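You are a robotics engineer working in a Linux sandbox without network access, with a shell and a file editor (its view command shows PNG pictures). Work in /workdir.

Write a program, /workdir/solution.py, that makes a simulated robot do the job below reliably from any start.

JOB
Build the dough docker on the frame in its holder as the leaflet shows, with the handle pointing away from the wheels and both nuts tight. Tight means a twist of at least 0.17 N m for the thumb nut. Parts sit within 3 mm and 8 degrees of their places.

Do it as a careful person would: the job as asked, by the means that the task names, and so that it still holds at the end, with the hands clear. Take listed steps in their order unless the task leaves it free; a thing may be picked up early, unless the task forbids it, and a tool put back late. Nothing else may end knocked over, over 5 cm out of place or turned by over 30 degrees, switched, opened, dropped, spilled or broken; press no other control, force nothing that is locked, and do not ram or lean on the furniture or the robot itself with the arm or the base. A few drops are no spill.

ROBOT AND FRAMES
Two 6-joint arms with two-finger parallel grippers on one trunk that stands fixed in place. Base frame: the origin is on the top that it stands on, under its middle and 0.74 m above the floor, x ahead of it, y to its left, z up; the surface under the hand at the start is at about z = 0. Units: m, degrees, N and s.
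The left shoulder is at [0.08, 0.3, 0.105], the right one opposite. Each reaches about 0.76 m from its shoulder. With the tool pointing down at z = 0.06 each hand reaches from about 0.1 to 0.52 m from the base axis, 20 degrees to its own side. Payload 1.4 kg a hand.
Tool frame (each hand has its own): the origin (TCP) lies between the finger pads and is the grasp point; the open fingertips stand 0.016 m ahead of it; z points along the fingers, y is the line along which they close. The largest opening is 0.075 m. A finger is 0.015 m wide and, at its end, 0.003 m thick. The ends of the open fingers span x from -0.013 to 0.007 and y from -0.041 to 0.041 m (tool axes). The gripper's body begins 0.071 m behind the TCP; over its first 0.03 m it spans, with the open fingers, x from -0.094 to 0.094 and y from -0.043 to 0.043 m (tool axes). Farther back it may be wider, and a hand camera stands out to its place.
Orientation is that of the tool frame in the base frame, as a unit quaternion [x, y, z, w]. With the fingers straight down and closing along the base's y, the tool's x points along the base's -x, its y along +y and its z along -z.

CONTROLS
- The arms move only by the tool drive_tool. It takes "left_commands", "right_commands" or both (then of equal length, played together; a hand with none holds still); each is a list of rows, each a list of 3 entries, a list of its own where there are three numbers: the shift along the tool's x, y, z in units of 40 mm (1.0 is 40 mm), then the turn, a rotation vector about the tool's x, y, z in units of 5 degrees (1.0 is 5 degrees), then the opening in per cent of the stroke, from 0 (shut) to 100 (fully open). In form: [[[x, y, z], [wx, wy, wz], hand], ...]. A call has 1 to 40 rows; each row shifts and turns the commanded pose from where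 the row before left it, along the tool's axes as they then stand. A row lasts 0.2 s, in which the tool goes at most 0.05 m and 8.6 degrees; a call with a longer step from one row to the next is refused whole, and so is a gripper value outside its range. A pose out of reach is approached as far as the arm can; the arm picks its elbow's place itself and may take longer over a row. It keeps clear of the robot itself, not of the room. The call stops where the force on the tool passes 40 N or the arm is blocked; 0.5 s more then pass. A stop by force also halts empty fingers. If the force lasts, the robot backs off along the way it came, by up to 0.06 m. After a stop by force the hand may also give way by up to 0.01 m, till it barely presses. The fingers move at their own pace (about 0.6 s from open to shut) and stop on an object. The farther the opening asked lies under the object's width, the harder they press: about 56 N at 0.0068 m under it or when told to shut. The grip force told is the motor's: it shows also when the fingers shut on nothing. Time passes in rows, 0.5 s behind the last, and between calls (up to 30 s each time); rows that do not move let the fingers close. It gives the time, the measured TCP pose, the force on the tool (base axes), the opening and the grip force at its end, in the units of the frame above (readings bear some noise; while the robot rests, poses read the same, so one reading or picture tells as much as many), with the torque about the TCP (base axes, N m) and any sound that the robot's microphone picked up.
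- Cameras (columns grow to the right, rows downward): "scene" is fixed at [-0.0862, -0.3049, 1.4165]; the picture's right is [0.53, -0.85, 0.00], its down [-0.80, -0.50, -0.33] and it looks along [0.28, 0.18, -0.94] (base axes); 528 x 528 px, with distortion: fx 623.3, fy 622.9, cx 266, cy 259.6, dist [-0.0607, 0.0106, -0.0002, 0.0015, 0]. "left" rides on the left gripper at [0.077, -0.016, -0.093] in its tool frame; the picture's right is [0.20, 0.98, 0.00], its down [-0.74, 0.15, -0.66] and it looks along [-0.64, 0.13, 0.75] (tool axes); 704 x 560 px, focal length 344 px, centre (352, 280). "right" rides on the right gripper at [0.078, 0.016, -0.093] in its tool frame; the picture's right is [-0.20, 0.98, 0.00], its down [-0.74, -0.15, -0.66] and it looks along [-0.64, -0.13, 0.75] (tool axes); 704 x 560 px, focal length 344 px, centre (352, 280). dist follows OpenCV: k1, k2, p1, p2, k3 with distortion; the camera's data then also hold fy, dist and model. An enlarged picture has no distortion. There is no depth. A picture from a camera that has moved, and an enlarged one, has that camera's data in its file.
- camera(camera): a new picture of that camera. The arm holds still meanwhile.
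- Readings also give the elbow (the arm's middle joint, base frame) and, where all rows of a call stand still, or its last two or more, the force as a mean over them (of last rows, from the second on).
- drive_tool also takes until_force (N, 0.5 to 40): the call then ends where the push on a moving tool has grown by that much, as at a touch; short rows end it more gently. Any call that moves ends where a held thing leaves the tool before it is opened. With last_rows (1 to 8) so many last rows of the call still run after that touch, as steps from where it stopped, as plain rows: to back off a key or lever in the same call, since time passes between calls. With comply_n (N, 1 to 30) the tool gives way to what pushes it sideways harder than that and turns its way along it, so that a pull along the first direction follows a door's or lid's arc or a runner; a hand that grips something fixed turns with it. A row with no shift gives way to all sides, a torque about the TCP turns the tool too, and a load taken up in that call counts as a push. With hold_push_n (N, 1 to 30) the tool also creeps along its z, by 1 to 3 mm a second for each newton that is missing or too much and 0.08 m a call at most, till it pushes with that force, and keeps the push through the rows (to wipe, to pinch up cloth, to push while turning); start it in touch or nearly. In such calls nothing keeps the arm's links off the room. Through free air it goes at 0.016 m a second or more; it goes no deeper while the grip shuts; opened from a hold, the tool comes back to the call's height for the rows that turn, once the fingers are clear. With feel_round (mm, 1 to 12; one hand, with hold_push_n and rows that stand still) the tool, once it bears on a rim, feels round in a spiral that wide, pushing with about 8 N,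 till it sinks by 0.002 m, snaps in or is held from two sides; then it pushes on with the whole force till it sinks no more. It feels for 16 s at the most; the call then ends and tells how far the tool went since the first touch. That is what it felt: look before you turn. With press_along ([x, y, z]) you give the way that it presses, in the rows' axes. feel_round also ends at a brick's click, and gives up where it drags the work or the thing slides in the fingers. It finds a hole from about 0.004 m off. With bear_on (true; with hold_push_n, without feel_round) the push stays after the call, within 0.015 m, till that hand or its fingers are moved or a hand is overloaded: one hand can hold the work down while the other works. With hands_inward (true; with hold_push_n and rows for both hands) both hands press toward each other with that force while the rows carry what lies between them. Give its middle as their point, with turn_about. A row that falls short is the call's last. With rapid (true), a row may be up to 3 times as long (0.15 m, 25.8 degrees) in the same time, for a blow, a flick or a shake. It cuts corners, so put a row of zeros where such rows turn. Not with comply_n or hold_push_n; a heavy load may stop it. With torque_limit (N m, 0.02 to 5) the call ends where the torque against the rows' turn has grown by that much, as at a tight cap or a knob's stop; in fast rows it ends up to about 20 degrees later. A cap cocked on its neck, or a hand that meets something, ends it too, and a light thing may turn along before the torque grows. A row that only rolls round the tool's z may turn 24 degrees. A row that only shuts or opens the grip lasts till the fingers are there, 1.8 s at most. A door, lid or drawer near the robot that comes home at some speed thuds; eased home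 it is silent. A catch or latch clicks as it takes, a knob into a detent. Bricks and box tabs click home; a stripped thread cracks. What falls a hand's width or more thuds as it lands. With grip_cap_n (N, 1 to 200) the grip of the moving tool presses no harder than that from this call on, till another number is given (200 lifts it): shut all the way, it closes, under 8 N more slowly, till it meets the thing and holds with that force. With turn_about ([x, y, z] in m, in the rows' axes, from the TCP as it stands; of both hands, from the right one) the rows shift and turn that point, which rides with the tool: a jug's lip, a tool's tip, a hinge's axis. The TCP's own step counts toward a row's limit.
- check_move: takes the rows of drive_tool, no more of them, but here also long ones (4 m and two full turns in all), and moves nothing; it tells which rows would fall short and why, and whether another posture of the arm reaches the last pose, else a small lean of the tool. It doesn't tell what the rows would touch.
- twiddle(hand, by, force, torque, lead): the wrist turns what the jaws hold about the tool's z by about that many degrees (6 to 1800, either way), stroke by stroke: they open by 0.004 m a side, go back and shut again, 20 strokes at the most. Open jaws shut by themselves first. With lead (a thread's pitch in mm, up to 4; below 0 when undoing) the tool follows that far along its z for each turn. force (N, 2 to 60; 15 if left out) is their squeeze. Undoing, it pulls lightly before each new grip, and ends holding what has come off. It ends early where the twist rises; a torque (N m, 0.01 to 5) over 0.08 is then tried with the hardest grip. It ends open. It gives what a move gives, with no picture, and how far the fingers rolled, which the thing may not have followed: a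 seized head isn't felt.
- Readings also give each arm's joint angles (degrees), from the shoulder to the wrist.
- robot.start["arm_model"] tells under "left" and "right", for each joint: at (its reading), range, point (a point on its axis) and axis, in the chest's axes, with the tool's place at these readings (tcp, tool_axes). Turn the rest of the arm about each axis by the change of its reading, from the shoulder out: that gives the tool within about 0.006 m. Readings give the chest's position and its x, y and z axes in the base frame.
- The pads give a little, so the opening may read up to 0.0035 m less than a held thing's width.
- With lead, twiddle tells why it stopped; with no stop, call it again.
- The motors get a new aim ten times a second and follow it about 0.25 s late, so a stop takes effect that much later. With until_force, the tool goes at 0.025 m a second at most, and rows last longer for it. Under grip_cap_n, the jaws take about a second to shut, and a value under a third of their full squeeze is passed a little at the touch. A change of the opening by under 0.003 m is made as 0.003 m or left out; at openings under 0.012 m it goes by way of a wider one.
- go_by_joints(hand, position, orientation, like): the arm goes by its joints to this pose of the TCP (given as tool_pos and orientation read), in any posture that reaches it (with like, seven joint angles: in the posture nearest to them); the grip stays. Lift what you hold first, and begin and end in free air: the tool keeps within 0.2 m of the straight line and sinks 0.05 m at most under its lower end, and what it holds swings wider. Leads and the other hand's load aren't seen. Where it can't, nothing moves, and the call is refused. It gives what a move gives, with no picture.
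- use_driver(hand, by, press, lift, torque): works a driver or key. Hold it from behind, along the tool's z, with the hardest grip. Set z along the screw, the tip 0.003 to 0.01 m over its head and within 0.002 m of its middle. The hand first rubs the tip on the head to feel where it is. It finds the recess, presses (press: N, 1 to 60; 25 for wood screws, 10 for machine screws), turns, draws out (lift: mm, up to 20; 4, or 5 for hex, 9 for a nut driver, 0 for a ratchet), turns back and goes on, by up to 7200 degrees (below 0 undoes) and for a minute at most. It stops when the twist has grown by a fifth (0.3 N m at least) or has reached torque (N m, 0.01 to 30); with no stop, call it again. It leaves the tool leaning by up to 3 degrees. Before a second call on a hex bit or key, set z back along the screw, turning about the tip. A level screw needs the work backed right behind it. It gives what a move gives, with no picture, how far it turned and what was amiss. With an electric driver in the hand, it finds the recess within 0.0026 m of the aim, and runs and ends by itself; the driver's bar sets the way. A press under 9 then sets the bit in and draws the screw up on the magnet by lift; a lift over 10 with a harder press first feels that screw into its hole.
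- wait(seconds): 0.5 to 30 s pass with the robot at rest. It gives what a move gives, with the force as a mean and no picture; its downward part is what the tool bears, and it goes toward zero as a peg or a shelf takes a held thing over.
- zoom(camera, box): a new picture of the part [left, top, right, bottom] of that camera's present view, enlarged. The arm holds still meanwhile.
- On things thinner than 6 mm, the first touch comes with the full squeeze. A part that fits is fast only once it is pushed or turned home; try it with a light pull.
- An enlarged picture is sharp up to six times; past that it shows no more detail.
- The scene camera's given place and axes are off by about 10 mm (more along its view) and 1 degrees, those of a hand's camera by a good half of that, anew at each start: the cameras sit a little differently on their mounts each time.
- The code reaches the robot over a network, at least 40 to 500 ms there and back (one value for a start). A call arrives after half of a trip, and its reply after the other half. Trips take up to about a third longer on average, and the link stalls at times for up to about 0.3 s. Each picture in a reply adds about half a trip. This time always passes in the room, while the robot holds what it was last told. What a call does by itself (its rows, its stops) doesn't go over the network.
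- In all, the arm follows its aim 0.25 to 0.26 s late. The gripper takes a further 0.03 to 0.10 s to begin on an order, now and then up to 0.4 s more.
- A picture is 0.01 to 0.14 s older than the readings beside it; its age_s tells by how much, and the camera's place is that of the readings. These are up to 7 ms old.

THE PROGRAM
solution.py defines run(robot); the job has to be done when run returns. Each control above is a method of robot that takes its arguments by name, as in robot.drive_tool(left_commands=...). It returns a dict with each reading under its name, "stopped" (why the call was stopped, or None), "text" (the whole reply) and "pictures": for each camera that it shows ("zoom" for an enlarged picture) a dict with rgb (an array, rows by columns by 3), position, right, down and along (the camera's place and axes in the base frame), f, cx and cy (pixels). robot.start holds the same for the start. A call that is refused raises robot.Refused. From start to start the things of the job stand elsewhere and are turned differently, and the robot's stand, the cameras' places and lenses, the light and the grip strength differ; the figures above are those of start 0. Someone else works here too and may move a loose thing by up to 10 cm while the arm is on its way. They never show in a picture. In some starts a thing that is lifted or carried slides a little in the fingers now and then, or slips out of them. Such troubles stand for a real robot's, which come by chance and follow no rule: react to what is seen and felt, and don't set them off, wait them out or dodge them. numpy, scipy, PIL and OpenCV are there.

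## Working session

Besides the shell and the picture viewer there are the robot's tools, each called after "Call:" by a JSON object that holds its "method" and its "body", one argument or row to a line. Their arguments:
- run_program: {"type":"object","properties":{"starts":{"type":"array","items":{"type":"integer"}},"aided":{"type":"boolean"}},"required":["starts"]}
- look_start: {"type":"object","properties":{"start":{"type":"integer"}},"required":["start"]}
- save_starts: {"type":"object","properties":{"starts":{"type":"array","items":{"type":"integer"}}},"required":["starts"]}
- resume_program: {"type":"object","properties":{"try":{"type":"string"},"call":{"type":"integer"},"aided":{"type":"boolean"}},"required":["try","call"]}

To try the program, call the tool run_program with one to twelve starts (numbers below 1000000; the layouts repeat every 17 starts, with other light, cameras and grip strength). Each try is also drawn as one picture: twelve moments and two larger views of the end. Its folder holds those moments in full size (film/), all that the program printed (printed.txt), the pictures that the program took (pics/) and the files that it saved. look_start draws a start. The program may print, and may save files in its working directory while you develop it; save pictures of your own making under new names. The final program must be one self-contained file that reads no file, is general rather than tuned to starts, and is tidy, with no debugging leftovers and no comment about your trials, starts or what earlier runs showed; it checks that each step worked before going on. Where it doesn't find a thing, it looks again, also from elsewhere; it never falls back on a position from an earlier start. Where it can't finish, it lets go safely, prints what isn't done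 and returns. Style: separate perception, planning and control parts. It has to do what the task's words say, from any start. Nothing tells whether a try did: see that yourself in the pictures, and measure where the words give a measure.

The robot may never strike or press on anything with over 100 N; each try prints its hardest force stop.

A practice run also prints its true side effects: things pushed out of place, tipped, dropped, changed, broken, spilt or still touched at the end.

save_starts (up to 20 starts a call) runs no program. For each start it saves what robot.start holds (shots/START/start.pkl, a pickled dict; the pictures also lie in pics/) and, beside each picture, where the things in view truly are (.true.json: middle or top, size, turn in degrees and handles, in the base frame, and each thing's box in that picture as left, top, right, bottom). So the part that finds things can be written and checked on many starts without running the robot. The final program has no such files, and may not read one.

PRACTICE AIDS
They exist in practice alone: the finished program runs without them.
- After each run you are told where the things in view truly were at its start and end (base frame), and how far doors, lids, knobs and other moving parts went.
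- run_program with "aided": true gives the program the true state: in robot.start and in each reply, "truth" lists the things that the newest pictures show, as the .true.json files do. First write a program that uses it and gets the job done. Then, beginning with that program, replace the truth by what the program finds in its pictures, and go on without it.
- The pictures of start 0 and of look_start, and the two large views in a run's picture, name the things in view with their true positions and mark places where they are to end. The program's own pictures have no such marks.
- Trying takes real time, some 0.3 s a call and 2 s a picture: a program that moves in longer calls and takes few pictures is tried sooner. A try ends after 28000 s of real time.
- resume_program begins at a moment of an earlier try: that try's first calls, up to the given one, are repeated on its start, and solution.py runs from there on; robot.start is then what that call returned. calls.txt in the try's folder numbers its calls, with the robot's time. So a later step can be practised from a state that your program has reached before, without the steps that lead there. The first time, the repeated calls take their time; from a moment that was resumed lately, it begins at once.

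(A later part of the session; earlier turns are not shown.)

```bash
cd /workdir/dev; cat src/i_crew.py src/e_arm.py
```

```text
# =============================================================================
# Control: both hands in the scene
# =============================================================================
class Crew:
    def __init__(self, robot):
        self.hands = [Hand(robot, side) for side in ("left", "right")]
        self.scene = Scene()

    def other(self, hand):
        return self.hands[1 - self.hands.index(hand)]

    def hand_of(self, arm):
        return next(hand for hand in self.hands if hand.arm is arm)

    def room(self, hand, alone=False, margin=3.0):
        """The hand's free room, with the other hand where it is, or else parked."""
        other = self.other(hand)
        joints = other.arm.joints_for(parking(other.arm)) if alone else other.joints
        return Room(hand.arm, self.scene, other.arm, joints, hand.shunned, margin)

    def rooms(self, margin=3.0):
        return [self.room(hand, True, margin) for hand in self.hands]

    def way(self, hand, T, beyond=()):
        """A free way to that pose that the robot accepts, along with the poses beyond it; None if there is none."""
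        load = part_balls(hand.held, hand.hold) if hand.held else None
        beyond = [hand.arm.joints_for(further) for further in beyond]
        if beyond and hand.arm.slack(np.array(beyond)).min() < -1:
            return None
        routes = self.room(hand).routes(hand.joints, hand.arm.joints_for(T), max(hand.opening, hand.asked), load)
        for way in itertools.islice(routes, 10):
            on_the_way, at_the_end = hand.refusals(way, beyond)
            if at_the_end:
                break
            if not on_the_way:
                return way
        return None

    def go(self, hand, poses):
        """Goes to the first of the poses that there is a way to; tells whether there was any."""
        for T in poses:
            way = self.way(hand, T)
            if way is not None:
                hand.travel(way)
                return True
        return False

    def park(self, hand):
        T = parking(hand.arm)
        if distance(hand.tool, T) > 0.02 and not self.go(hand, [T]):
            hand.rise(0.04)
            if not self.go(hand, [T]):
                raise Setback(f"no free way for the {hand.side} arm to stand aside")


# =============================================================================
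# The arms: kinematics, and the errors of their readings
# =============================================================================
UPPER_ARM, FOREARM, WRIST, FOREARM_BEND = 0.264, 0.2522, 0.0739, np.radians(13.75)
TCP_FROM_WRIST = np.array([0.044, 0.0, 0.1664])
JOINT_LOW = np.array([-148.0, -88, 2, -88, -88, -118])
JOINT_HIGH = np.array([148.0, 118, 175, 88, 88, 118])
MAX_OPENING = 75.0


def spun(axis, angles):
    """Rotations about one of the base axes by all the angles (radians)."""
    R = np.zeros(np.shape(angles) + (3, 3))
    i, j = (axis + 1) % 3, (axis + 2) % 3
    R[..., axis, axis] = 1
    R[..., i, i] = R[..., j, j] = np.cos(angles)
    R[..., j, i], R[..., i, j] = np.sin(angles), -np.sin(angles)
    return R


def tool_pose(position, heading, tilt):
    """The tool leaning by tilt from straight down, its fingertips toward the heading."""
    return pose(position, spun(2, np.radians(heading)) @ spun(1, np.radians(180 - tilt)))


def camera_pose(picture):
    left, _, right = np.linalg.svd(np.column_stack([picture[k] for k in ("right", "down", "along")]))
    return pose(picture["position"], left @ right)


def read_pose(reply, side):
    return pose(reply[f"{side}_tool_pos"], Rotation.from_quat(reply[f"{side}_orientation"]).as_matrix())


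class Arm:
    """Joint angles are those read; the tool truly stands where they and their errors put it.

    All methods also take stacks of joint angles or poses.
    """

    def __init__(self, side, start):
        self.side = side
        points = np.array(start["arm_model"][side]["point"]) + start["chest position"]
        self.base = np.append(points[0, :2], points[1, 2])
        self.shoulder_lead = np.linalg.norm(points[1, :2] - points[0, :2])
        self.outward = np.sign(self.base[1])
        reading = read_pose(start, side)
        self.home = self.read_joints(reading)
        self.lens = Picture.of(start["pictures"][side])
        self.read_mount = inverse(reading) @ camera_pose(start["pictures"][side])
        self.mount = self.read_mount
        self.set_errors(np.zeros(12))

    def set_errors(self, errors):
        """Joint offsets, a shift of the whole arm (mm) and a turn of the camera about the TCP."""
        self.errors = errors
        self.shift = errors[6:9] * MM + (self.reading(self.home) - self.reading(self.home + errors[:6]))[:3, 3]
        self.camera_turn = pose(rotation=turn(errors[9:]))

    def bones(self, joints):
        """Shoulder, elbow, end of the forearm and wrist."""
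        swing, lift, elbow, nod = np.moveaxis(np.radians(joints), -1, 0)[:4]
        out = direction(np.degrees(swing))
        points = [self.base + self.shoulder_lead * out]
        for length, angle in ((UPPER_ARM, lift), (FOREARM, lift + elbow - FOREARM_BEND), (WRIST, lift + elbow + nod)):
            points.append(points[-1] + length * (np.sin(angle)[..., None] * out + np.cos(angle)[..., None] * UP))
        return points

    def reading(self, joints):
        """The tool's pose as the robot reads it."""
        swing, lift, elbow, nod, sway, roll = np.moveaxis(np.radians(joints), -1, 0)
        T = np.zeros(swing.shape + (4, 4))
        T[..., :3, :3] = spun(2, swing) @ spun(1, lift + elbow + nod) @ spun(0, -sway) @ spun(2, roll)
        T[..., :3, 3] = self.bones(joints)[-1] + T[..., :3, :3] @ TCP_FROM_WRIST
        T[..., 3, 3] = 1
        return T

    def read_joints(self, T):
        """The joint angles that give this reading; NaN where it is out of reach."""
        wrist = T[..., :3, 3] - T[..., :3, :3] @ TCP_FROM_WRIST - self.base
        swing = np.arctan2(wrist[..., 1], wrist[..., 0])
        R = spun(2, -swing) @ T[..., :3, :3]
        pitch = np.arctan2(R[..., 0, 2], R[..., 2, 2]) % (2 * np.pi)
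        sway = np.arcsin(np.clip(R[..., 1, 2], -1, 1))
        roll = np.arctan2(R[..., 1, 0], R[..., 1, 1])
        out = np.hypot(wrist[..., 0], wrist[..., 1]) - self.shoulder_lead - WRIST * np.sin(pitch)
        up = wrist[..., 2] - WRIST * np.cos(pitch)
        cosine = (out ** 2 + up ** 2 - UPPER_ARM ** 2 - FOREARM ** 2) / (2 * UPPER_ARM * FOREARM)
        bend = np.arccos(np.where(np.abs(cosine) < 1, cosine, np.nan))
        lift = np.arctan2(out, up) - np.arctan2(FOREARM * np.sin(bend), UPPER_ARM + FOREARM * np.cos(bend))
        elbow = bend + FOREARM_BEND
        return np.degrees(np.stack([swing, lift, elbow, pitch - lift - elbow, sway, roll], axis=-1))

    @staticmethod
    def sag(joints):
        """How far the arm's own weight bends it beyond its readings."""
        _, lift, elbow, nod, sway, _ = np.moveaxis(np.radians(joints), -1, 0)
        pitch = lift + elbow + nod
        hand = np.sin(pitch) * (0.15 * np.cos(sway) + 0.012)
        whole = hand + 0.325 * np.sin(lift + elbow - FOREARM_BEND) + 0.47 * np.sin(lift)
        return np.stack([0 * hand, whole, 0 * hand, 5.5 * hand, 0.3 * np.cos(pitch) * np.sin(sway), 0 * hand], axis=-1)

    @staticmethod
    def friction(joints):
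        """Degrees by which each joint trails its command when it moves."""
        return np.array([0.14, 0.17 + 0.3 * max(0.0, np.sin(np.radians(joints[1]))), 0.15, 0.17, 0.2, 0.16])

    def true_joints(self, joints):
        return joints + self.errors[:6] + self.sag(joints) - self.sag(self.home)

    def tool(self, joints):
        """Where the tool truly is."""
        T = self.reading(self.true_joints(joints))
        T[..., :3, 3] += self.shift
        return T

    def camera(self, joints):
        return self.tool(joints) @ self.camera_in_tool

    @property
    def camera_in_tool(self):
        return self.camera_turn @ self.mount

    def joints_for(self, T):
        """The readings at which the tool is truly at T."""
        T = np.array(T)
        T[..., :3, 3] -= self.shift
        true = self.read_joints(T)
        near = 2 * true - self.true_joints(true)
        return near + true - self.true_joints(near)

    @staticmethod
    def slack(joints):
        """Degrees left to the nearest joint limit, or steps of 3 mm to full stretch; negative out of reach."""
        short = (UPPER_ARM + FOREARM) * (1 - np.cos((np.radians(joints[..., 2]) - FOREARM_BEND) / 2))
        limits = np.minimum(joints - JOINT_LOW, JOINT_HIGH - joints).min(-1)
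        return np.nan_to_num(np.minimum(limits, short / (3 * MM) - 0.7), nan=-90)


@dataclass
class Shot:
    """A view from a hand camera, with the readings that it was taken at."""
    arm: Arm
    joints: np.ndarray
    view: View

    @property
    def camera(self):
        return self.arm.camera(self.joints)

    def seen(self, T):
        """A pose in the base frame as the camera should see it."""
        return inverse(self.camera) @ T

    def doubt(self, seen, shift=0.7 * MM, twist=0.3):
        """Covariance of such a pose, in its own axes, if the hand is off by that much."""
        lever = carried(inverse(self.arm.camera_in_tool @ seen), np.zeros(3))
        spread = np.eye(6)
        spread[:3, 3:] = -np.cross(lever, np.eye(3))
        return spread @ np.linalg.inv(trust(shift, twist, twist)) @ spread.T


# =============================================================================
# Perception: calibration
# =============================================================================
def fit_mount(arm, views):
    """Finds where the camera sits from its views of the fingers, given by their openings."""
    belief = inverse(arm.read_mount)
    weights = trust(6 * MM, 0.4, 0.4)
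    guesses = [shifted(belief, UP * depth * MM) for depth in range(-20, 21, 4)]
    coarse = {opening: view.coarse(belief, 1.4) for opening, view in views.items()}
    starts = [T for opening, view in coarse.items() for guess in guesses
              for _, T in sweep(finger_shape(opening), view, guess, 20 * MM, 8)]
    starts.sort(key=lambda T: -sum(support_of(finger_shape(opening), coarse[opening], T, 2.0)[0] for opening in views))
    best = Fit(belief, 0.0, 0, weights)
    for T in starts[:8]:
        for blur in (5, 4, 3, 2, 1.5, 1, 1):
            fits = [refine(finger_shape(opening), view, T, belief, weights / len(views), (blur,))
                    for opening, view in views.items()]
            firmness = sum(fit.weights for fit in fits)
            step = np.linalg.solve(firmness, sum(fit.weights @ drift(T, fit.pose) for fit in fits))
            T = T @ pose(step[:3], turn(np.degrees(step[3:])))
        found = Fit(T, np.mean([fit.support for fit in fits]), 0, firmness)
        best = max(best, found, key=lambda fit: fit.support)
    return best


class Calibration:
    """Works out the errors of both arms, and the holder's place, from sightings of the frame in it."""
    SPREAD = np.array([0.5, 0.35, 0.5, 2.6, 1.6, 2.4, 1.0, 1.0, 1.0, 0.45, 0.3, 0.2])

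    def __init__(self, arms):
        self.arms, self.sightings, self.place = arms, [], None
        self.vote = 0.0      # for the frame standing as first seen, and not end for end

    def standing(self, turned):
        return upright(np.append(self.place[:2] * MM, 0), self.place[2] + 180 * turned)

    @property
    def holder(self):
        return self.standing(self.vote < 0)

    def count(self, arm):
        return sum(sighting[0].arm is arm for sighting in self.sightings)

    def add(self, shot, fit, lead):
        """Takes in a fit, whose evidence is ahead by that lead of the same fit end for end."""
        seen = shot.camera @ fit.pose
        if self.place is None:
            self.place = np.append(seen[:2, 3] / MM, yaw_of(seen))
        turned = abs(wrap(yaw_of(seen) - self.place[2])) > 90
        self.vote += -lead if turned else lead
        doubt = np.linalg.inv(fit.weights) + shot.doubt(fit.pose)
        self.sightings.append((shot, turned, fit.pose, np.linalg.cholesky(np.linalg.inv(doubt)).T))
        start = np.concatenate([self.place] + [arm.errors for arm in self.arms])
        self._misfit(least_squares(self._misfit, start, loss="soft_l1", f_scale=2.0, ftol=1e-4).x)

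    def _misfit(self, values):
        self.place = values[:3]
        for arm, errors in zip(self.arms, values[3:].reshape(-1, 12)):
            arm.set_errors(errors)
        return np.concatenate([arm.errors / self.SPREAD for arm in self.arms]
                              + [root @ drift(shot.seen(self.standing(turned)), seen)
                                 for shot, turned, seen, root in self.sightings])
```

```bash
cd /workdir/dev; cat src/g_plan.py
```

```text
# =============================================================================
# Planning: what the arms must keep clear of
# =============================================================================
TABLE = box((-2000, -2000, -500), (2000, 2000, 0))
TRUNK = cylinder(58, 0, 900)
HEADROOM = 22 * MM        # kept over the table on the way, for parts that lie where they are not expected


@lru_cache(maxsize=32)
def finger_balls(opening):
    """Balls (x, y, z, radius) that fill both fingers at that opening (mm), in the tool's axes."""
    balls = []
    for z in (14, 10, 6, 2, -3, -8, -14, -21, -30, -41):
        thickness = np.interp(z, (-48, -13.3, 16), (20.5, 6.4, 1.8))
        radius = max(thickness / 2, 2.0)
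        front = np.interp(z, (-48, -25, 16), (-58, -40, -7.4))
        for x in np.linspace(front + radius, 7.2 - radius, round((7.2 - front) / (2.4 * radius)) + 1):
            balls += [(x, side * (opening + thickness) / 2, z, radius) for side in (-1, 1)]
    return np.array(balls) * MM


def gripper_balls(arm):
    camera = arm.read_mount[:3, 3] / MM
    balls = [(x, y, -69, 17) for x in (-80, -55, -30, -5) for y in (-36, -12, 12, 36)]
    balls += [(-44, 0, -105, 32), (-44, 0, -140, 32), (-44, 0, -170, 42)]
    balls += [(*camera, 17), (*(camera + (9, 0, -22)), 20)]
    balls += [(*(camera + share * ((-20, 0, -125) - camera)), 8) for share in (0.3, 0.5, 0.7)]
    return np.array(balls) * MM


def part_balls(kind, hold):
    """Balls that fill a held part, in the tool's axes."""
    low, high = np.array(kind.solids[-1].half), kind.height * MM
    radius = min(high, kind.width * MM) / 2
    reach = np.maximum(low[:2] + kind.solids[-1].radius - radius, 0)
    spots = [np.linspace(-r, r, round(2 * r / radius) + 1) for r in (*reach, high / 2 - radius)]
    centres = grid(*spots)
    if kind.solids[-1].radius:
        centres[:, :2] *= np.minimum(1, reach[0] / (np.linalg.norm(centres[:, :2], axis=1, keepdims=True) + 1e-9))
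    centres = carried(hold, centres + kind.solids[-1].pose[:3, 3])
    return np.column_stack([centres, np.full(len(centres), radius)])


def rod_between(a, b, radius):
    return Solid(pose((a + b) / 2, shortest_turn(UP, b - a)), UP * (np.linalg.norm(b - a) / 2 + 0.6 * radius), radius)


def arm_solids(arm, joints):
    shoulder, elbow, knuckle, wrist = arm.bones(joints)
    tool = arm.tool(joints)
    return [rod_between(shoulder, elbow, 0.04), rod_between(elbow, knuckle, 0.06), rod_between(knuckle, wrist, 0.045),
            box((-100, -60, -170), (15, 60, 16)).at(tool), box((0, -35, -130), (95, 35, -75)).at(tool)]


def foot_solids(arm, berth):
    """An arm's column and the flat plate under it, with a berth (mm) round them."""
    place = pose((*arm.base[:2], 0))
    plate = Solid(place, np.array([40, 102, 8 + berth]) * MM, berth * MM)
    return [cylinder(20 + berth, 0, 135 + berth).at(place), plate]


def gaps(balls, solids, horizon=0.03):
    """For each stack of balls (n, m, 4) the least gap to any of the solids, up to the horizon."""
    least = np.full(len(balls), horizon)
    if not len(balls):
        return least
    middle = balls[..., :3].mean(1)
    extent = (np.linalg.norm(balls[..., :3] - middle[:, None], axis=-1) + balls[..., 3]).max(1)
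    for solid in solids:
        near = np.flatnonzero(solid.distances(middle) < extent + horizon)
        if len(near):
            least[near] = np.minimum(least[near], (solid.distances(balls[near, :, :3]) - balls[near, :, 3]).min(1))
    return least


def placed(balls, poses):
    centres = balls[:, :3] @ poses[:, :3, :3].transpose(0, 2, 1) + poses[:, None, :3, 3]
    return np.concatenate([centres, np.broadcast_to(balls[:, 3:], centres.shape[:2] + (1,))], axis=-1)


def balls_along(a, b, shares, radius):
    centres = a[:, None] + np.array(shares)[:, None] * (b - a)[:, None]
    return np.concatenate([centres, np.full(centres.shape[:2] + (1,), radius)], axis=-1)


class Room:
    """The free room of one arm, with the other arm at the given joint angles; shunned poses have failed before.

    The margin is kept from the joints' limits (degrees) and from obstacles (mm).
    """

    def __init__(self, arm, scene, other, other_joints, shunned=(), margin=3.0):
        self.arm, self.scene, self.shunned, self.margin = arm, scene, shunned, margin
        self.far = scene.furniture() + [TRUNK] + foot_solids(other, 20)[:1] + arm_solids(other, other_joints)
        self.fixed = self.far + foot_solids(arm, 10)[:1] + scene.fixtures()
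        self.berths = foot_solids(other, 70) + foot_solids(arm, 28)     # where the robot may refuse to go

    def things(self, but=None):
        return [solid for thing in self.scene.things() if thing is not but for solid in thing.solids()]

    def body_gap(self, joints, tools, solids):
        shoulder, elbow, knuckle, wrist = self.arm.bones(joints)
        gripper = placed(gripper_balls(self.arm), tools)
        upper_arm = balls_along(shoulder, elbow, (0.3, 0.55, 0.8, 1.0), 0.042)
        forearm = np.concatenate([balls_along(elbow, knuckle, (0.25, 0.5, 0.75, 1.0), 0.045),
                                  balls_along(knuckle, wrist, (0.5,), 0.042)], axis=1)
        hand = np.concatenate([gripper, placed(np.array([(0, 0, -0.01, 0.045)]), tools)], axis=1)
        offsets, along = hand[..., :3] - shoulder[:, None], unit(elbow - shoulder)[:, None]
        offsets -= np.clip(np.sum(offsets * along, -1, keepdims=True), 0, UPPER_ARM) * along
        own = np.min(np.linalg.norm(offsets, axis=-1) - hand[..., 3], axis=1) - 0.032
        return np.min([gaps(gripper, solids), gaps(forearm, solids), gaps(upper_arm, self.far), own], axis=0)

    def gap(self, joints, opening, load=None):
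        """The least gap of the whole arm, and of the balls that it carries, to anything."""
        tools = self.arm.tool(joints)
        balls = finger_balls(round(opening)) if load is None else np.vstack([finger_balls(round(opening)), load])
        solids = self.fixed + self.things() + [TABLE.at(pose(UP * HEADROOM))]
        return np.minimum(self.body_gap(joints, tools, solids), gaps(placed(balls, tools), solids))

    def cost(self, tools, opening, target=None):
        """How awkward each pose is, with the fingers round the target; infinite where it can't be taken."""
        shape, tools = tools.shape[:-2], tools.reshape(-1, 4, 4)
        joints = self.arm.joints_for(tools)
        slack = self.arm.slack(joints)
        cost = np.full(len(tools), np.inf)
        for T in self.shunned:
            alike = np.sum(tools[:, :3, :3] * T[:3, :3], axis=(1, 2)) > 1 + 2 * np.cos(np.radians(9))
            slack[alike & (np.linalg.norm(tools[:, :3, 3] - T[:3, 3], axis=1) < 0.025)] = 0
        good = np.flatnonzero(slack > self.margin)
        solids = self.fixed + self.things(but=target)
        body = self.body_gap(joints[good], tools[good], solids + [TABLE] + (target.solids() if target else [])) / MM
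        good, body = good[body > self.margin], body[body > self.margin]
        balls = placed(finger_balls(round(opening)), tools[good])
        fingers, floor = gaps(balls, solids) / MM, gaps(balls, [TABLE]) / MM
        berth = sum(np.maximum(10 - gaps(placed(part, tools[good]), self.berths) / MM, 0)
                    for part in (gripper_balls(self.arm), finger_balls(round(opening))))
        awkward = (np.maximum(1 - slack[good] / 12, 0) ** 2 * 6 + np.maximum(1 - body / 15, 0) ** 2 * 8 + 0.3 * berth
                   + np.maximum(1 - fingers / 8, 0) ** 2 * 6 + np.sum((joints[good, 4:6] / (60, 110)) ** 2, axis=1))
        cost[good] = np.where(np.minimum(fingers, floor) > 0.4 * self.margin, awkward, np.inf)
        return cost.reshape(shape)

    def hindrance(self, tools, thing):
        """How badly other things stand between the camera and a part, from each pose; infinite if they hide it."""
        eyes = (tools @ self.arm.camera_in_tool)[:, :3, 3]
        line = balls_along(np.broadcast_to(thing.middle, eyes.shape), eyes, np.linspace(0.15, 1, 12), 0.0)
        gap = gaps(line, self.fixed + self.things(but=thing)) / MM
        return np.where(gap > 0, 4 * np.maximum(1 - gap / 10, 0), np.inf)

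    def routes(self, start, goal, opening, load=None):
        """Joint angles to pass through from start to goal, clear of everything: all such ways, the best first."""
        if self.arm.slack(goal) < 0:
            return
        ends = self.arm.tool(np.array([start, goal]))[:, :3, 3]
        end_gaps = self.gap(np.array([start, goal]), opening, load)
        known = {}

        def free(a, b, margin):
            key = (a.tobytes(), b.tobytes(), margin)
            if key not in known:
                joints = np.linspace(a, b, int(np.abs(b - a).max() / 1.5) + 3)
                away = np.linalg.norm(self.arm.tool(joints)[:, None, :3, 3] - ends, axis=-1)
                needed = np.minimum(margin, (end_gaps - 1.5 * MM + 0.25 * away).min(1))
                known[key] = bool(np.all(self.gap(joints, opening, load) >= needed))
            return known[key]

        outs, ins = self.stopovers(start), self.stopovers(goal)
        ways = [[]] + [[via] for via in outs + ins] + [[a, b] for a in outs for b in ins]
        ways = sorted(([start, *way, goal] for way in ways),
                      key=lambda way: np.abs(np.diff(way, axis=0)).max(1).sum() + 8 * len(way))
        for margin in (22 * MM, 10 * MM):
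            for way in ways:
                if all(free(a, b, margin) for a, b in zip(way[:1] + way[-2:0:-1], way[1:2] + way[:1:-1])):
                    yield way[1:]

    def stopovers(self, joints):
        """Postures above this one and nearer to the shoulder."""
        T = self.arm.tool(joints)
        inward = unit((self.arm.base - T[:3, 3]) * (1, 1, 0))
        poses = [shifted(T, UP * up + inward * back) for up in (0.03, 0.07, 0.13) for back in (0, 0.07)]
        poses += [shifted(T, UP * up + inward * 0.16) for up in (0.04, 0.11)]
        poses += [tool_pose((*self.arm.base[:2], 0) + reach * direction(joints[0]) + UP * height, joints[0], 35)
                  for reach, height in ((0.27, 0.13), (0.27, 0.25), (0.38, 0.23))]
        return [via for via in self.arm.joints_for(np.array(poses)) if self.arm.slack(via) > 2]


# =============================================================================
# Planning: grasps
# =============================================================================
HOVER = 40 * MM           # from a grasp to where the hand looks before it goes down
APPROACH = (18, 14, 10)   # mm of a part's underside above the studs, where the hand looks first; the most that it can
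FINGER_PLAY = 14.0        # mm by which the fingers open wider than the part
RELEASE_PLAY = 8.0
REGRIP = 5.0              # the cost of setting a part down and taking it again


@lru_cache(maxsize=8)
def grips(kind):
    """Tool poses in the part's axes that take it between the fingertips, and what each costs."""
    poses, costs = [], []
    for (x, height, roll, cost), heading, tilt in itertools.product(kind.sites, (0, 180), range(-50, 61, 5)):
        if heading and kind.spin < 360:
            continue
        R = tool_pose((0, 0, 0), heading, tilt)[:3, :3]
        lowest = R @ (np.copysign(7.0, tilt), 0, 16)
        lead = np.interp(tilt, (-25, 25), (-1, 1)) * (7.5 if kind is WHEEL else 5.5 if height < 4.5 else 3.5)
        over = R @ (lead, 0, 16)
        level = pose(np.array([x - over[0], 0, height - lowest[2]]) * MM, R)
        poses.append(turned_about(level, UP * kind.height / 2 * MM, turn([roll, 0, 0])))
        costs.append(cost + ((tilt - 32) / 20) ** 2 + (20 if kind is WHEEL and not 25 <= abs(tilt) <= 60 else 0))
    return np.array(poses), np.array(costs)


def spins(step, finest=10):
    return np.array([upright((0, 0, 0), angle) for angle in np.arange(0, 360, step or finest)])


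@dataclass
class Transfer:
    """How a part is taken from where it lies, and where it is taken to."""
    arm: Arm
    thing: Thing
    grip: np.ndarray      # the tool in the part's axes
    pick: np.ndarray      # the tool where it takes the part
    stop: np.ndarray      # where the part is set down for a better grip; None if it goes straight to its seat
    cost: float


def lifted(poses, heights):
    poses = np.repeat(poses[..., None, :, :], len(heights), axis=-3)
    poses[..., 2, 3] += heights
    return poses


def likenesses(thing):
    """The poses of a part that cannot be told from its own, and that do not stand on their heads."""
    poses = thing.pose @ spins(thing.kind.spin)
    if thing.kind is not NUT:
        poses = np.concatenate([poses, poses @ pose(UP * thing.kind.height * MM, turn([180, 0, 0]))])
    return poses[poses[:, 2, 2] > min(-0.5, poses[:, 2, 2].max() - 0.1)]


def ways_out(room, thing, tools):
    """For each grasp the shift to where the hand looks first, straight up or else slanting back, and its cost."""
    slanting = HOVER * (0.7 * UP - 1.1 * unit(tools[:, :3, 2] * (1, 1, 0)))
    outs, cost = np.zeros((len(tools), 3)), np.full(len(tools), np.inf)
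    for shifts, extra in ((np.broadcast_to(HOVER * UP, outs.shape), 0), (slanting, 8)):
        left = np.isinf(cost)
        outs[left] = shifts[left]
        poses = np.repeat(tools[None, left], 2, axis=0)
        poses[..., :3, 3] += np.multiply.outer((0.5, 1), outs[left])
        cost[left] = (0.3 * room.cost(poses, thing.kind.width + FINGER_PLAY, thing).sum(0)
                      + room.hindrance(poses[1], thing) + extra)
    return outs, cost


def pick_costs(room, thing):
    """For each grip on a part, the best tool pose and its cost."""
    kind = thing.kind
    poses, costs = grips(kind)
    tools = likenesses(thing)[None] @ poses[:, None]
    cost = room.cost(tools, kind.width + FINGER_PLAY, thing) + 100 * (tools[..., 2, 1] - poses[:, None, 2, 1]) ** 2
    fine = np.isfinite(cost)
    cost[fine] += room.hindrance(tools[fine], thing) + ways_out(room, thing, tools[fine])[1]
    return tools[np.arange(len(poses)), cost.argmin(1)], cost.min(1) + costs / 2


def free_descent(room, step, tools):
    """How far above its seat (m) each grip must let the part go, and how awkward the way there is."""
    top = STUD_TOP + APPROACH[-1] - step.z
    worst, left = np.zeros(len(tools)), np.full(len(tools), np.inf)
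    going = np.arange(len(tools))
    for height in np.linspace(top, 1.5, int(top / 7) + 2):
        cost = room.cost(lifted(tools[going], [height * MM])[:, 0], step.kind.width + RELEASE_PLAY)
        if step.z + height > SHOULDER - min(step.kind.height, 20) - 8:
            worst[going] = np.maximum(worst[going], cost)
        going = going[cost < worst[going] + 4]
        left[going] = height * MM
    return left, worst


def stroke_lengths(cost):
    """From the costs of headings all round, how far the hand can turn clockwise from each."""
    easy = cost < 7
    lengths, going = np.zeros(cost.shape), easy
    for back in range(1, cost.shape[-1]):
        going = going & np.roll(easy, back, axis=-1)
        lengths += going * 360 / cost.shape[-1]
    return lengths


def mount_costs(room, step, poses):
    """For each of these grips, the best pose of the seated part and its cost."""
    kind = step.kind
    seats = room.scene.frame @ step.seat @ spins(kind.spin if kind.spin > 90 else 0)
    left, worst = free_descent(room, step, (seats[None] @ poses[:, None]).reshape(-1, 4, 4))
    cost = (worst + (left / 0.035) ** 2).reshape(len(poses), -1)
    if kind in (LINK, NUT, TIPS):
        cost[left.reshape(cost.shape) > 2 * MM] = np.inf
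    if kind is HANDLE:      # it jams unless it is held at its bore till all of that is on the post
        cost[left.reshape(cost.shape) > (SHOULDER - kind.height - step.z) * MM] = np.inf
        cost[np.abs(poses[:, 0] @ np.append(PAD, 1)) > 16 * MM] = np.inf
    if kind is NUT:
        cost = cost / 2 + (240 / (stroke_lengths(cost) + 1e-3)) ** 2
    return seats[cost.argmin(1)], cost.min(1)


def plan_touch(rooms, step):
    """The arm, the grip and the seated part's pose that suit the step best, for a part that is not yet held."""
    poses, costs = grips(step.kind)
    seats, cost = map(np.array, zip(*[mount_costs(room, step, poses) for room in rooms]))
    a, k = np.unravel_index(np.argmin(cost + costs), cost.shape)
    return (rooms[a].arm, poses[k], seats[a, k]) if np.isfinite(cost[a, k]) else None


def spare_places(room, kind, attitude=np.eye(3), period=360):
    """Poses of a part in that attitude, turned every 30 degrees of the period, at clear places that both arms reach."""
    handle = next(step for step in leaflet_steps() if step.kind is HANDLE)
    solids = room.fixed + room.things() + Thing(HANDLE, room.scene.frame @ pose((handle.x * MM, 0, 0))).solids()
    grid = np.array([(x, y, 0.01) for x in np.arange(0.18, 0.43, 0.02) for y in np.arange(-0.4, 0.41, 0.02)])
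    clear = np.min([solid.distances(grid) for solid in solids], axis=0)
    lowest = np.min(kind.shape.creases[:, 0] @ attitude[2])
    lie = pose(-attitude @ kind.solids[0].pose[:3, 3] * (1, 1, 0) - lowest * UP, attitude)
    places = []
    for _ in range(6):
        spot = grid[np.argmax(np.minimum(clear, 0.11) - 0.08 * np.abs(grid[:, 1]))] * (1, 1, 0)
        clear[np.linalg.norm(grid - spot, axis=1) < 0.1] = 0
        places += [upright(spot, yaw) @ lie for yaw in range(0, period, 30)]
    return np.array([T for T in places if gaps(part_balls(kind, T)[None], solids)[0] > 15 * MM]).reshape(-1, 4, 4)


def resting_places(room, kind, grip, attitude=np.eye(3)):
    """Poses at which a part that is held by that grip can be set down in that attitude, the handiest first."""
    places = spare_places(room, kind, attitude)
    cost = room.cost(lifted(places @ grip, [2 * MM])[:, 0], kind.width + RELEASE_PLAY)
    return places[np.argsort(cost)[:np.isfinite(cost).sum()]]


def plan_turn_over(rooms, thing):
    """A move that sets a handle or a nut down so far turned that it tips onto its next side."""
    kind, plans = thing.kind, []
    poses = grips(kind)[0]
    for room, sense in itertools.product(rooms, (-1, 1)):
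        picks, picking = pick_costs(room, thing.twin())
        attitude = turn(sense * np.array([66, 0, 0] if kind is HANDLE else [0, 85, 0]))
        puts = spare_places(room, kind, attitude)[:, None] @ poses
        cost = room.cost(puts, kind.width) + picking
        if np.isfinite(cost).any():
            i, k = np.unravel_index(cost.argmin(), cost.shape)
            grip = inverse(thing.pose) @ picks[k]
            plans.append(Transfer(room.arm, thing, grip, picks[k], puts[i, k] @ inverse(grip), cost[i, k]))
    return min(plans, key=lambda plan: plan.cost, default=None)


def plan_transfer(rooms, things, step, aside=False):
    """The next move of one of these parts: to its seat, or aside to where a grip for that can be had."""
    poses, costs = grips(step.kind)
    mounting = np.array([mount_costs(room, step, poses)[1] for room in rooms]) + costs / 2

    def table(stops):
        return map(np.array, zip(*[zip(*[pick_costs(room, stop) for room in rooms]) for stop in stops]))

    def cheapest(total):
        return np.unravel_index(total.argmin(), total.shape), total.min()

    picks, picking = table(things)
    (i, a, k), cost = cheapest(picking + (np.inf if aside else mounting))
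    best = Transfer(rooms[a].arm, things[i], poses[k], picks[i, a, k], None, cost)
    period = step.kind.spin if step.kind.spin > 90 else 1
    stops = [Thing(step.kind, T) for T in spare_places(rooms[0], step.kind, period=period)]
    if stops and cost > REGRIP + mounting.min():
        puts, putting = table(stops)
        rest = (putting + mounting).min((1, 2))
        hops = (putting[:, None] + putting[None]).min((2, 3)) + REGRIP
        for _ in range(2):
            rest = np.minimum(rest, (hops + rest).min(1))
        (i, j, a, k), cost = cheapest(picking[:, None] + (putting + rest[:, None, None])[None] + REGRIP)
        if cost < best.cost:
            best = Transfer(rooms[a].arm, things[i], poses[k], picks[i, a, k], puts[j, a, k] @ inverse(poses[k]), cost)
    if np.isfinite(best.cost):
        return best
    return plan_turn_over(rooms, things[0]) if step.kind in (HANDLE, NUT) and lean_of(things[0].pose) > 45 else None


def shut_in(rooms, steps):
    """A loose part that the steps before its own would make much harder to take, with its step; else None."""
    scene = rooms[0].scene

    def hardness(thing):
        return min(pick_costs(room, thing)[1].min() for room in rooms)

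    for thing in [thing for thing in scene.loose if distance(thing.pose, scene.frame) < 0.3]:
        last = max((number for number, step in enumerate(steps) if step.kind is thing.kind), default=0)
        now = hardness(thing)
        with scene.including(*[Thing(step.kind, scene.frame @ step.seat) for step in steps[:last]]):
            if hardness(thing) > now + REGRIP:
                return thing, steps[last]
    return None


# =============================================================================
# Planning: places to wait and to look from
# =============================================================================
def parking(arm):
    swing = 55 * arm.outward
    return tool_pose(np.append(arm.base[:2], 0.22) + 0.22 * direction(swing), swing, 30)


def lookouts(room, point, across):
    """Poses from which the camera sees the point from well aside of that heading, the best first."""
    choices = grid(range(-130, 131, 10), (0.14, 0.19, 0.24), (30, 40, 50))
    tools = np.array([tool_pose(point - back * direction(heading) + 0.03 * UP, heading, tilt)
                      for heading, back, tilt in choices])
    cost = room.cost(tools, MAX_OPENING) + 10 * choices[:, 1] + 8 * np.cos(np.radians(choices[:, 0] - across)) ** 2
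    fine = np.flatnonzero(np.isfinite(cost))
    fine = fine[room.gap(room.arm.joints_for(tools[fine]), MAX_OPENING) > 25 * MM]
    return tools[fine[np.argsort(cost[fine])]]


def clearness(reach):
    """The chance that a part is made out from that far."""
    return np.clip((MAP_RANGE - reach) / 0.3, 0, 0.85)


def likely_places(rooms, near):
    """For each point of the table's map, the odds that a part lost near that point, or never seen, lies there."""
    odds = 0.004 * np.max([np.linalg.norm(MAP_POINTS - room.arm.base, axis=-1) < 0.66 for room in rooms], axis=0)
    if near is not None:
        odds += (1 + (np.linalg.norm((MAP_POINTS - near)[..., :2], axis=-1) / 0.13) ** 2) ** -2.5
    surface = rooms[0].scene.on_top(MAP_POINTS)
    return odds * (np.min([solid.distances(surface) for solid in rooms[0].fixed], axis=0) > 0)


def overlooks(room, odds):
    """Poses from which the camera sees the table, each with the share of the odds that it covers."""
    arm, cover = room.arm, room.scene.cover()
    tools = np.array([tool_pose(np.append(arm.base[:2], height) + reach * direction(swing), swing + aside, tilt)
                      for swing in range(-100, 101, 20) for aside in (-70, -35, 0, 35, 70)
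                      for reach, height, tilt in ((0.18, 0.14, 0), (0.26, 0.17, 0), (0.34, 0.18, 15), (0.42, 0.19, 25),
                                                  (0.5, 0.18, 30))])
    tools = tools[np.isfinite(room.cost(tools, 0))]
    tools = tools[room.gap(arm.joints_for(tools), 0) > 25 * MM]
    marks = np.searchsorted(np.cumsum(odds), (np.arange(200) + 0.5) / 200 * odds.sum())
    points = room.scene.on_top(MAP_POINTS.reshape(-1, 3)[marks])
    views = []
    for T in tools:
        camera = T @ arm.camera_in_tool
        local = carried(inverse(camera), points)
        chance = clearness(np.linalg.norm(local, axis=1)) * arm.lens.contains(arm.lens.project(local), 30)
        seen = np.flatnonzero(chance)
        hidden = (finger_shape(0).hides(carried(inverse(T), points[seen]), arm.camera_in_tool[:3, 3])
                  | cover.hides(points[seen], camera[:3, 3]))
        views.append((chance[seen[~hidden]].sum() / len(points), T))
    return views
```

```bash
cd /workdir/dev; cat src/c_things.py src/f1_scene.py; cat cpl.py
```

```text
# =============================================================================
# The things of the job (millimetres); each stands on its origin, its bore along z
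# =============================================================================
ROUND_POST, SQUARE_POST = -26.0, 26.0     # along the frame's x
PLATE_TOP, SHOULDER, STUD_TOP = 21.0, 133.0, 150.0
REST_HEIGHT = 12.0                        # of the block that the top link lies on
TABLE_END = 600.0                         # from the holder, to either side
LEAFLET_WIDTH, LEAFLET_LENGTH, LEAFLET_LEAN = 420.0, 325.0, 36.0


@dataclass(frozen=True)
class Solid:
    """What the planner keeps clear of: a box whose sides are widened by a radius."""
    pose: np.ndarray
    half: np.ndarray
    radius: float = 0.0

    def at(self, T):
        return Solid(T @ self.pose, self.half, self.radius)

    def distances(self, points):
        out = np.abs((points - self.pose[:3, 3]) @ self.pose[:3, :3]) - self.half
        side = np.hypot(np.maximum(out[..., 0], 0), np.maximum(out[..., 1], 0)) - self.radius
        ends = out[..., 2]
        return np.hypot(np.maximum(side, 0), np.maximum(ends, 0)) + np.minimum(np.maximum(side, ends), 0)


def box(low, high):
    return Solid(pose(np.add(low, high) / 2 * MM), np.subtract(high, low) / 2 * MM)


def cylinder(radius, bottom, top, x=0.0):
    return Solid(pose((x * MM, 0, (bottom + top) / 2 * MM)), UP * (top - bottom) / 2 * MM, radius * MM)


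def tube_shape(radius, height, bore, chamfer=0.8):
    shape = Shape()
    shape.lathe([(0, 0), (radius - chamfer, 0), (radius, chamfer), (radius, height - chamfer),
                 (radius - chamfer, height), (bore + chamfer, height), (bore, height - chamfer), (bore, 0)], 1.2)
    shape.drum(radius - 0.4, 0, height - chamfer)
    return shape


def wheel_shape(spikes=True):
    shape = tube_shape(17.95, 14, 6.25)
    for out in direction(np.arange(0.0, 360 * spikes, 36)):
        side = np.cross(UP, out)
        shape.rod(18.5 * out + 7 * UP, 27.2 * out + 7 * UP, 2.46, 1.47, 2)
        shape.line(28 * out + 7 * UP - 0.6 * side, 28 * out + 7 * UP + 0.6 * side, UP, out)
    return shape


def nut_shape():
    shape = Shape()
    shape.lathe([(0, 0), (7.85, 0), (8.25, 0.4), (8.25, 5), (10.8, 5), (11.4, 5.6), (11.4, 5.7)], 0.9)
    shape.lathe([(11.4, 16), (11.4, 16.1), (10.7, 16.8), (3.85, 16.8), (3.05, 16), (3.05, 0)], 0.9)
    shape.rod(6 * UP, 15.5 * UP, 11.8, 11.8, 0.9)
    shape.drum(11.4, 5.3, 16.1)
    shape.drum(8, 0.3, 5.3)
    return shape


def handle_shape():
    shape = Shape()
    shape.block((-13.85, -13, 0), (17.8, 13, 26), 1.2, 1.5)
    for out in direction(np.arange(0.0, 360, 90)):
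        side = 4.5 * np.cross(UP, out)
        for face, height in ((-UP, 0), (UP, 26)):
            shape.line(4.9 * out - side + height * UP, 4.9 * out + side + height * UP, face, face, 0.8)
    wood = Shape()
    wood.lathe([(11.3, 18), (12.85, 19.5), (12.85, 121.8), (10.8, 123.9), (0, 123.9)], 2)
    wood.drum(12.5, 19.5, 121.8)
    return shape.add(wood, pose(13 * MM * UP, turn([0, 90, 0])))


def link_shape():
    shape = Shape()
    shape.block((-40, -14, 0), (40, 14, 8), 1.5, 0.4)
    hole = Shape()
    hole.lathe([(4.6, 8), (3.6, 8), (3.6, 0)], 0.8)
    for x in (ROUND_POST, SQUARE_POST):
        shape.add(hole, pose((x * MM, 0, 0)))
    return shape


def frame_shape():
    shape = Shape()
    shape.block((-39.85, -13.85, 13), (39.85, 13.85, 20.8), 2)
    shape.block((SQUARE_POST - 4.1, -4.1, PLATE_TOP), (SQUARE_POST + 4.1, 4.1, SHOULDER - 0.3), 1.5, 1.3)
    post = Shape()
    post.lathe([(5.91, PLATE_TOP), (5.91, SHOULDER - 1.3), (4.7, SHOULDER - 0.1), (2.93, SHOULDER - 0.1),
                (2.93, SHOULDER)], 1.5)
    post.drum(5.9, PLATE_TOP, SHOULDER - 1.3)
    shape.add(post, pose((ROUND_POST * MM, 0, 0)))
    stud = Shape()
    stud.lathe([(2.92, SHOULDER + 0.5), (2.9, STUD_TOP - 1), (1.9, STUD_TOP), (0, STUD_TOP)], 0.8)
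    stud.drum(2.9, SHOULDER, STUD_TOP - 1)
    for x in (ROUND_POST, SQUARE_POST):
        shape.add(stud, pose((x * MM, 0, 0)))
    return shape


def holder_shape():
    shape = Shape()
    shape.block((-65.15, -40.15, 0), (65.15, 40.15, 20.25), 3, 1)
    return shape


@lru_cache(maxsize=32)
def finger_shape(opening):
    """Both fingers in the tool's axes at that opening (mm)."""
    shape = Shape()
    x, y, z = np.eye(3)
    for out in (y, -y):
        def at(*corner):
            return corner[0] * x + (opening / 2 + corner[1]) * out + corner[2] * z
        shape.line(at(7, 1.8, 15), at(7.7, 6.4, -13.3), x, out, 1)
        shape.line(at(7.7, 6.4, -13.3), at(8.2, 20.5, -48), x, out, 1.5)
        shape.line(at(7, 0, 15), at(7.7, 0.4, -13.3), x, -out, 1)
        shape.line(at(7.7, 0.4, -13.3), at(8.2, 2.5, -48), x, -out, 3)
        shape.line(at(-7.4, 0, 16), at(6, 0, 16), -out, z, 1)
        shape.line(at(-7.4, 0, 15.5), at(-40, 1, -25), -out, -x, 1.5)
        shape.line(at(6.7, 0.6, 15.7), at(6.7, 1.2, 15.7), x, z, 0.4)
        knee = [(7.7, 0.6, -13.3), (7.7, 6.4, -13.3), (-30, 0.8, -13.3), (-30, 6.4, -13.3)]
        shape.solid([at(*c) for c in knee + [(7, 0, 16), (7, 1.8, 16), (-7.4, 0, 16), (-7.4, 1.8, 16)]])
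        shape.solid([at(*c) for c in knee + [(8.2, 2.8, -48), (8.2, 20.5, -48), (-55, 4.5, -48), (-55, 20.5, -48)]])
    shape.solid(box_corners((-95, -55, -90), (12, 55, -48)))
    return shape


@dataclass(frozen=True, eq=False)
class Kind:
    name: str
    shape: Shape
    tint: str
    length: float
    height: float
    width: float          # where the fingers take it
    solids: tuple
    spin: float           # the least turn about z that leaves it alike; 0 if any does
    sites: tuple          # where it is taken: x of the grip, height of the fingers' lowest corner, roll about x, cost


WHEEL = Kind("wheel", wheel_shape(), "white", 40, 14, 36, (cylinder(18, 0, 14), cylinder(28.5, 4.5, 9.5)), 36,
             ((0, 7.0, 0, 0),))
RING = Kind("spacer ring", tube_shape(11.45, 10, 6.3), "green", 23, 10, 23, (cylinder(11.5, 0, 10),), 0,
            ((0, 1.8, 0, 0), (0, 4.0, 0, 4)))
SLEEVE = Kind("sleeve", tube_shape(11.4, 43, 5.95), "black", 30, 43, 23, (cylinder(11.5, 0, 43),), 0,
              ((0, 16.0, 0, 0), (0, 28.0, 0, 0)))
NUT = Kind("thumb nut", nut_shape(), "red", 24, 17, 23.5, (cylinder(12, 0, 17),), 0, ((0, 4.0, 0, 0),))
HANDLE = Kind("handle", handle_shape(), "wood", 138, 26, 26, (box((-14, -13, 0), (124, 13, 26)),), 360,
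              ((2, 5.0, 0, 0), (2, 12.0, 0, 0), (2, 17.0, 0, 5),
               (48, 3.0, 0, 0), (48, 8.0, 15, 20), (48, 8.0, -15, 20)))
LINK = Kind("top link", link_shape(), "any", 80, 8, 28, (box((-40, -14, 0), (40, 14, 8)),), 180, ((0, 1.5, 0, 0),))
TIPS = Kind("fingertips", Shape(), "", 0, 0, 11, (), 0, ((0, 0.0, 0, 0),))     # round a post, to push a part down
STOCK = {WHEEL: 5, RING: 4, SLEEVE: 2, HANDLE: 1, LINK: 1, NUT: 2}

FRAME, HOLDER = frame_shape(), holder_shape()
FRAME_IN_HOLDER = Shape().add(FRAME).add(HOLDER)
HUB = wheel_shape(spikes=False)


@dataclass(eq=False)
class Thing:
    kind: Kind
    pose: np.ndarray

    @property
    def middle(self):
        return carried(self.pose, self.kind.solids[0].pose[:3, 3])

    def solids(self):
        return [solid.at(self.pose) for solid in self.kind.solids]

    def twin(self):
        """The handle on its next side, or the nut the other way up: it fills the same room and looks much the same."""
        about = self.pose[:3, 0] * {HANDLE: 90, NUT: 180}[self.kind]
        return Thing(self.kind, turned_about(self.pose, self.middle, turn(about)))

    def gap_to(self, point):
        return np.min([solid.distances(point) for solid in self.solids()], axis=0)


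@dataclass(frozen=True)
class Step:
    """One step of the leaflet: the part, and where its origin ends on the frame."""
    kind: Kind
    x: float
    z: float

    @property
    def seat(self):
        return pose((self.x * MM, 0, self.z * MM))

    def __str__(self):
        place = {ROUND_POST: "the round post", SQUARE_POST: "the square post"}.get(self.x, "both studs")
        return f"{self.kind.name} on {place}, {self.z - PLATE_TOP:.0f} mm up"


def leaflet_steps():
    steps = []
    for x, kinds in ((ROUND_POST, [WHEEL] + [RING, WHEEL] * 4), (SQUARE_POST, [SLEEVE, HANDLE, SLEEVE])):
        z = PLATE_TOP
        for kind in kinds:
            steps.append(Step(kind, x, z))
            z += kind.height
    return steps + [Step(LINK, 0.0, SHOULDER)] + [Step(NUT, x, SHOULDER + LINK.height)
                                                  for x in (ROUND_POST, SQUARE_POST)]


# =============================================================================
# Perception: what is known of the table
# =============================================================================
BOTH_REACH = 0.2          # how far to either side both hands can work on the same thing


class Scene:
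    def __init__(self):
        self.holder = self.frame = self.leaflet = self.rest = None
        self.loose, self.mounted = [], []
        self.lost_near = None     # where a part was last known to be, till it is looked for
        self.misses = []          # places where a part was expected and a close look showed none

    def things(self):
        return self.loose + self.mounted

    @contextmanager
    def including(self, *things):
        """For a while, these things also stand in the way."""
        self.loose += things
        try:
            yield
        finally:
            self.loose = [thing for thing in self.loose if thing not in things]

    def missing(self, kind):
        return STOCK[kind] - sum(thing.kind is kind for thing in self.things())

    def is_free(self, point, margin):
        return all(thing.gap_to(point) > margin for thing in self.loose)

    def has_room_for(self, thing):
        """Whether a part can lie there without running through another, or through the frame."""
        posts = [carried(self.frame, (x * MM, 0, (PLATE_TOP + 4) * MM)) for x in (ROUND_POST, SQUARE_POST)]
        return (all(other.gap_to(thing.middle) > (10 if other in self.loose else 3) * MM for other in self.things())
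                and thing.gap_to(np.array(posts)).min() > 0)

    def assembly(self):
        """The edge model of the frame with all that is on it, less the spikes, for the wheels may have spun."""
        shape = Shape().add(FRAME).add(HOLDER, edges=False)
        for thing in self.mounted:
            shape.add(HUB if thing.kind is WHEEL else thing.kind.shape, inverse(self.frame) @ thing.pose)
        return shape

    def on_top(self, points):
        """Points over the table, of which those over the holder are raised by its height."""
        if self.holder is None:
            return points
        over = np.all(np.abs(carried(inverse(self.holder), points)[..., :2]) < np.array([65, 40]) * MM, axis=-1)
        return points + over[..., None] * PLATE_TOP * MM * UP

    def cover(self):
        """What stands on the table and is no loose part, as solids that hide the table."""
        shape = Shape()
        shape.drum(75, 0, 300)
        if self.leaflet is not None:
            height, depth, _ = LEAFLET_LENGTH * direction(LEAFLET_LEAN)
            corners = [(x, side * (LEAFLET_WIDTH / 2 + 8), z) for side in (-1, 1)
                       for x, z in ((-12, 0), (depth, 0), (depth - 12, height))]
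            shape.solid(carried(self.leaflet, np.array(corners) * MM) / MM)
        if self.holder is not None:
            shape.solid(carried(self.holder, box_corners((-68, -43, 0), (68, 43, PLATE_TOP)) * MM) / MM)
            shape.add(self.assembly(), self.frame, edges=False)
        return shape

    def furniture(self):
        """The leaflet with all behind it, and the wall along the table's right end."""
        solids = []
        if self.leaflet is not None:
            depth = LEAFLET_LENGTH * np.sin(np.radians(LEAFLET_LEAN))
            board = box((0, -LEAFLET_WIDTH / 2, 0), (120, LEAFLET_WIDTH / 2, LEAFLET_LENGTH))
            solids += [board.at(self.leaflet @ pose(rotation=turn([0, LEAFLET_LEAN, 0]))),
                       box((depth, -1500, 0), (depth + 500, 1500, 1000)).at(self.leaflet)]
        if self.holder is not None:
            rightward = spun_about_z(self.holder, 180 * (self.holder[1, 0] > 0))
            solids.append(box((TABLE_END + 55, -1500, 0), (1500, 1500, 1000)).at(rightward))
        return solids

    def fixtures(self):
        """The holder, the frame and the link's block; till the frame is found, all the room between the hands."""
        if self.holder is None:
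            return [box((330, -BOTH_REACH / MM, 0), (900, BOTH_REACH / MM, STUD_TOP))]
        solids = [box((-x, -y, 0), (x, y, z)).at(self.holder) for x, y, z in ((65, 40, PLATE_TOP), (86, 12, 7))]
        solids += [cylinder(radius, 0, top, x).at(self.frame) for x in (ROUND_POST, SQUARE_POST)
                   for radius, top in ((6, SHOULDER), (3, STUD_TOP))]
        if self.rest is not None:
            solids += [box((-x, -y, 0), (x, y, z)).at(self.rest) for x, y, z in ((29, 17, REST_HEIGHT), (50, 12, 6))]
        return solids


"""load a checkpoint offline"""
from dv import *
load_src(globals(),'m')
exec(open('/workdir/dev/hook.py').read().split('_run = run')[0])
class Fake:
    Refused=Exception
    def __init__(s,start): s.start=start
def load_cp(run,call):
    global RESUME,ORIGIN
    d=glob.glob('/workdir/runs/'+run)[0]; RESUME='%s/cp/%04d.pkl'%(d,call); o=d
    while not os.path.exists(o+'/start.pkl'): o=re.search(r"ORIGIN = '(.*)/start.pkl'",open(o+'/solution.py').read()).group(1)
    ORIGIN=o+'/start.pkl'
    cwd=os.getcwd(); os.chdir('/tmp'); job=begin(Fake({'clock':1})); os.chdir(cwd); Dev.log=sys.stdout
    return job
```

```bash
cd /workdir/runs/037_start207; ls; ls cp | head -50 | tr '\n' ' '; echo; sed -n '150,185p' calls.txt | cut -c1-260; grep -n "PLAN\|lost\|DROP\|drop" log.txt | head -60 | cut -c1-220
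```

```text
calls.txt
cp
dbg
film
film.png
log.txt
pics
printed.txt
solution.py
start.pkl
0094.pkl 0105.pkl 0138.pkl 0149.pkl 0174.pkl 0193.pkl 0206.pkl 0228.pkl 0246.pkl 0264.pkl 0276.pkl 0302.pkl 
150 248.8 s check_move
151 251.3 s drive_tool
152 251.7 s camera
153 252.9 s check_move
154 256.0 s drive_tool
155 256.5 s camera
156 257.9 s check_move
157 261.0 s drive_tool
158 261.4 s zoom
159 263.7 s drive_tool
160 264.4 s check_move
161 266.8 s drive_tool
162 267.1 s camera
163 268.6 s check_move
164 271.3 s drive_tool
165 271.7 s zoom
166 273.2 s drive_tool
167 273.6 s zoom
168 276.0 s drive_tool
169 276.3 s zoom
170 277.7 s drive_tool
171 278.8 s drive_tool
172 280.7 s drive_tool
173 282.4 s drive_tool
174 282.7 s zoom
175 283.6 s check_move
176 288.5 s drive_tool
177 289.1 s check_move
178 292.5 s drive_tool
179 292.9 s camera
180 295.7 s check_move
181 298.6 s drive_tool
182 299.1 s zoom
183 300.5 s drive_tool
184 300.8 s zoom
185 303.1 s drive_tool
39:  94   118 PLAN top link on both studs, 112 mm up right [ 346.7 -271. ] 90/40 4.8 True 3 [ 0.  0. 40.]
46: 105   156 DROP top link [ 351.8 -272.4   47.8] frame [213.3 -99.7  47.8]
47: 105   156 checkpoint dropped 105 real 241 cpu 31
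87: 138   230 PLAN wheel on the round post, 0 mm up left [346.9 203.5] -20/40 1.2 True 3 [ 0.  0. 40.]
94: 149   248 DROP wheel [443.5  -5.9 195.6] frame [-53.5  -8.9 195.6]
95: 149   248 checkpoint dropped 149 real 381 cpu 59
100: 155   256 PLAN wheel on the round post, 0 mm up left [465.5 346.6] 9/40 1.2 True 3 [ 0.  0. 40.]
107: 162   267 PLAN wheel on the round post, 0 mm up left [600.7 284.4] -7/40 1.2 True 3 [ 0.  0. 40.]
127: 179   292 PLAN spacer ring on the round post, 14 mm up left [260.7 -73.3] -60/40 0.8 True 3 [ 0.  0. 40.]
137: 193   313 DROP spacer ring [366.8 -22.4 172.8] frame [-36.8 -85.6 172.8]
138: 193   313 checkpoint dropped 193 real 463 cpu 66
141: 196   317 PLAN spacer ring on the round post, 14 mm up left [345.4  -3.7] -50/40 0.8 True 3 [ 0.  0. 40.]
152: 213   342 PLAN thumb nut on the round post, 120 mm up right [ 307.5 -157.5] 20/45 4.9 True 3 [ 0.  0. 40.]
163: 228   365 DROP thumb nut [ 350.4 -113.   152.7] frame [  53.9 -101.7  152.7]
164: 228   365 checkpoint dropped 228 real 529 cpu 70
171: 234   372 PLAN thumb nut on the round post, 120 mm up right [ 360.7 -159.4] 10/45 4.9 True 3 [ 0.  0. 40.]
186: 253   400 PLAN sleeve on the square post, 0 mm up right [ 409.  -328.5] -10/35 0.2 True 3 [ 0.  0. 40.]
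194: 264   416 DROP sleeve [ 422.8 -216.9  160.9] frame [157.6 -29.  160.9]
195: 264   416 checkpoint dropped 264 real 598 cpu 73
198: 267   419 PLAN sleeve on the square post, 0 mm up right [ 427.5 -218.7] 10/35 0.2 True 3 [ 0.  0. 40.]
209: 283   444 PLAN handle on the square post, 43 mm up right [ 246. -338.] -82/40 5.3 True 3 [ 0.  0. 40.]
223: 302   470 DROP handle [ 310.7 -248.4  209.1] frame [ 189.4 -140.9  209.1]
224: 302   470 checkpoint dropped 302 real 670 cpu 77
238: 311   488 PLAN handle on the square post, 43 mm up right [ 315.  -232.4] 2/5 12.8 False 3 [ 0.  0. 40.]
255: 336   527 PLAN handle on the square post, 43 mm up right [304.4 -11. ] -27/35 4.2 True 3 [ 0.  0. 40.]
```

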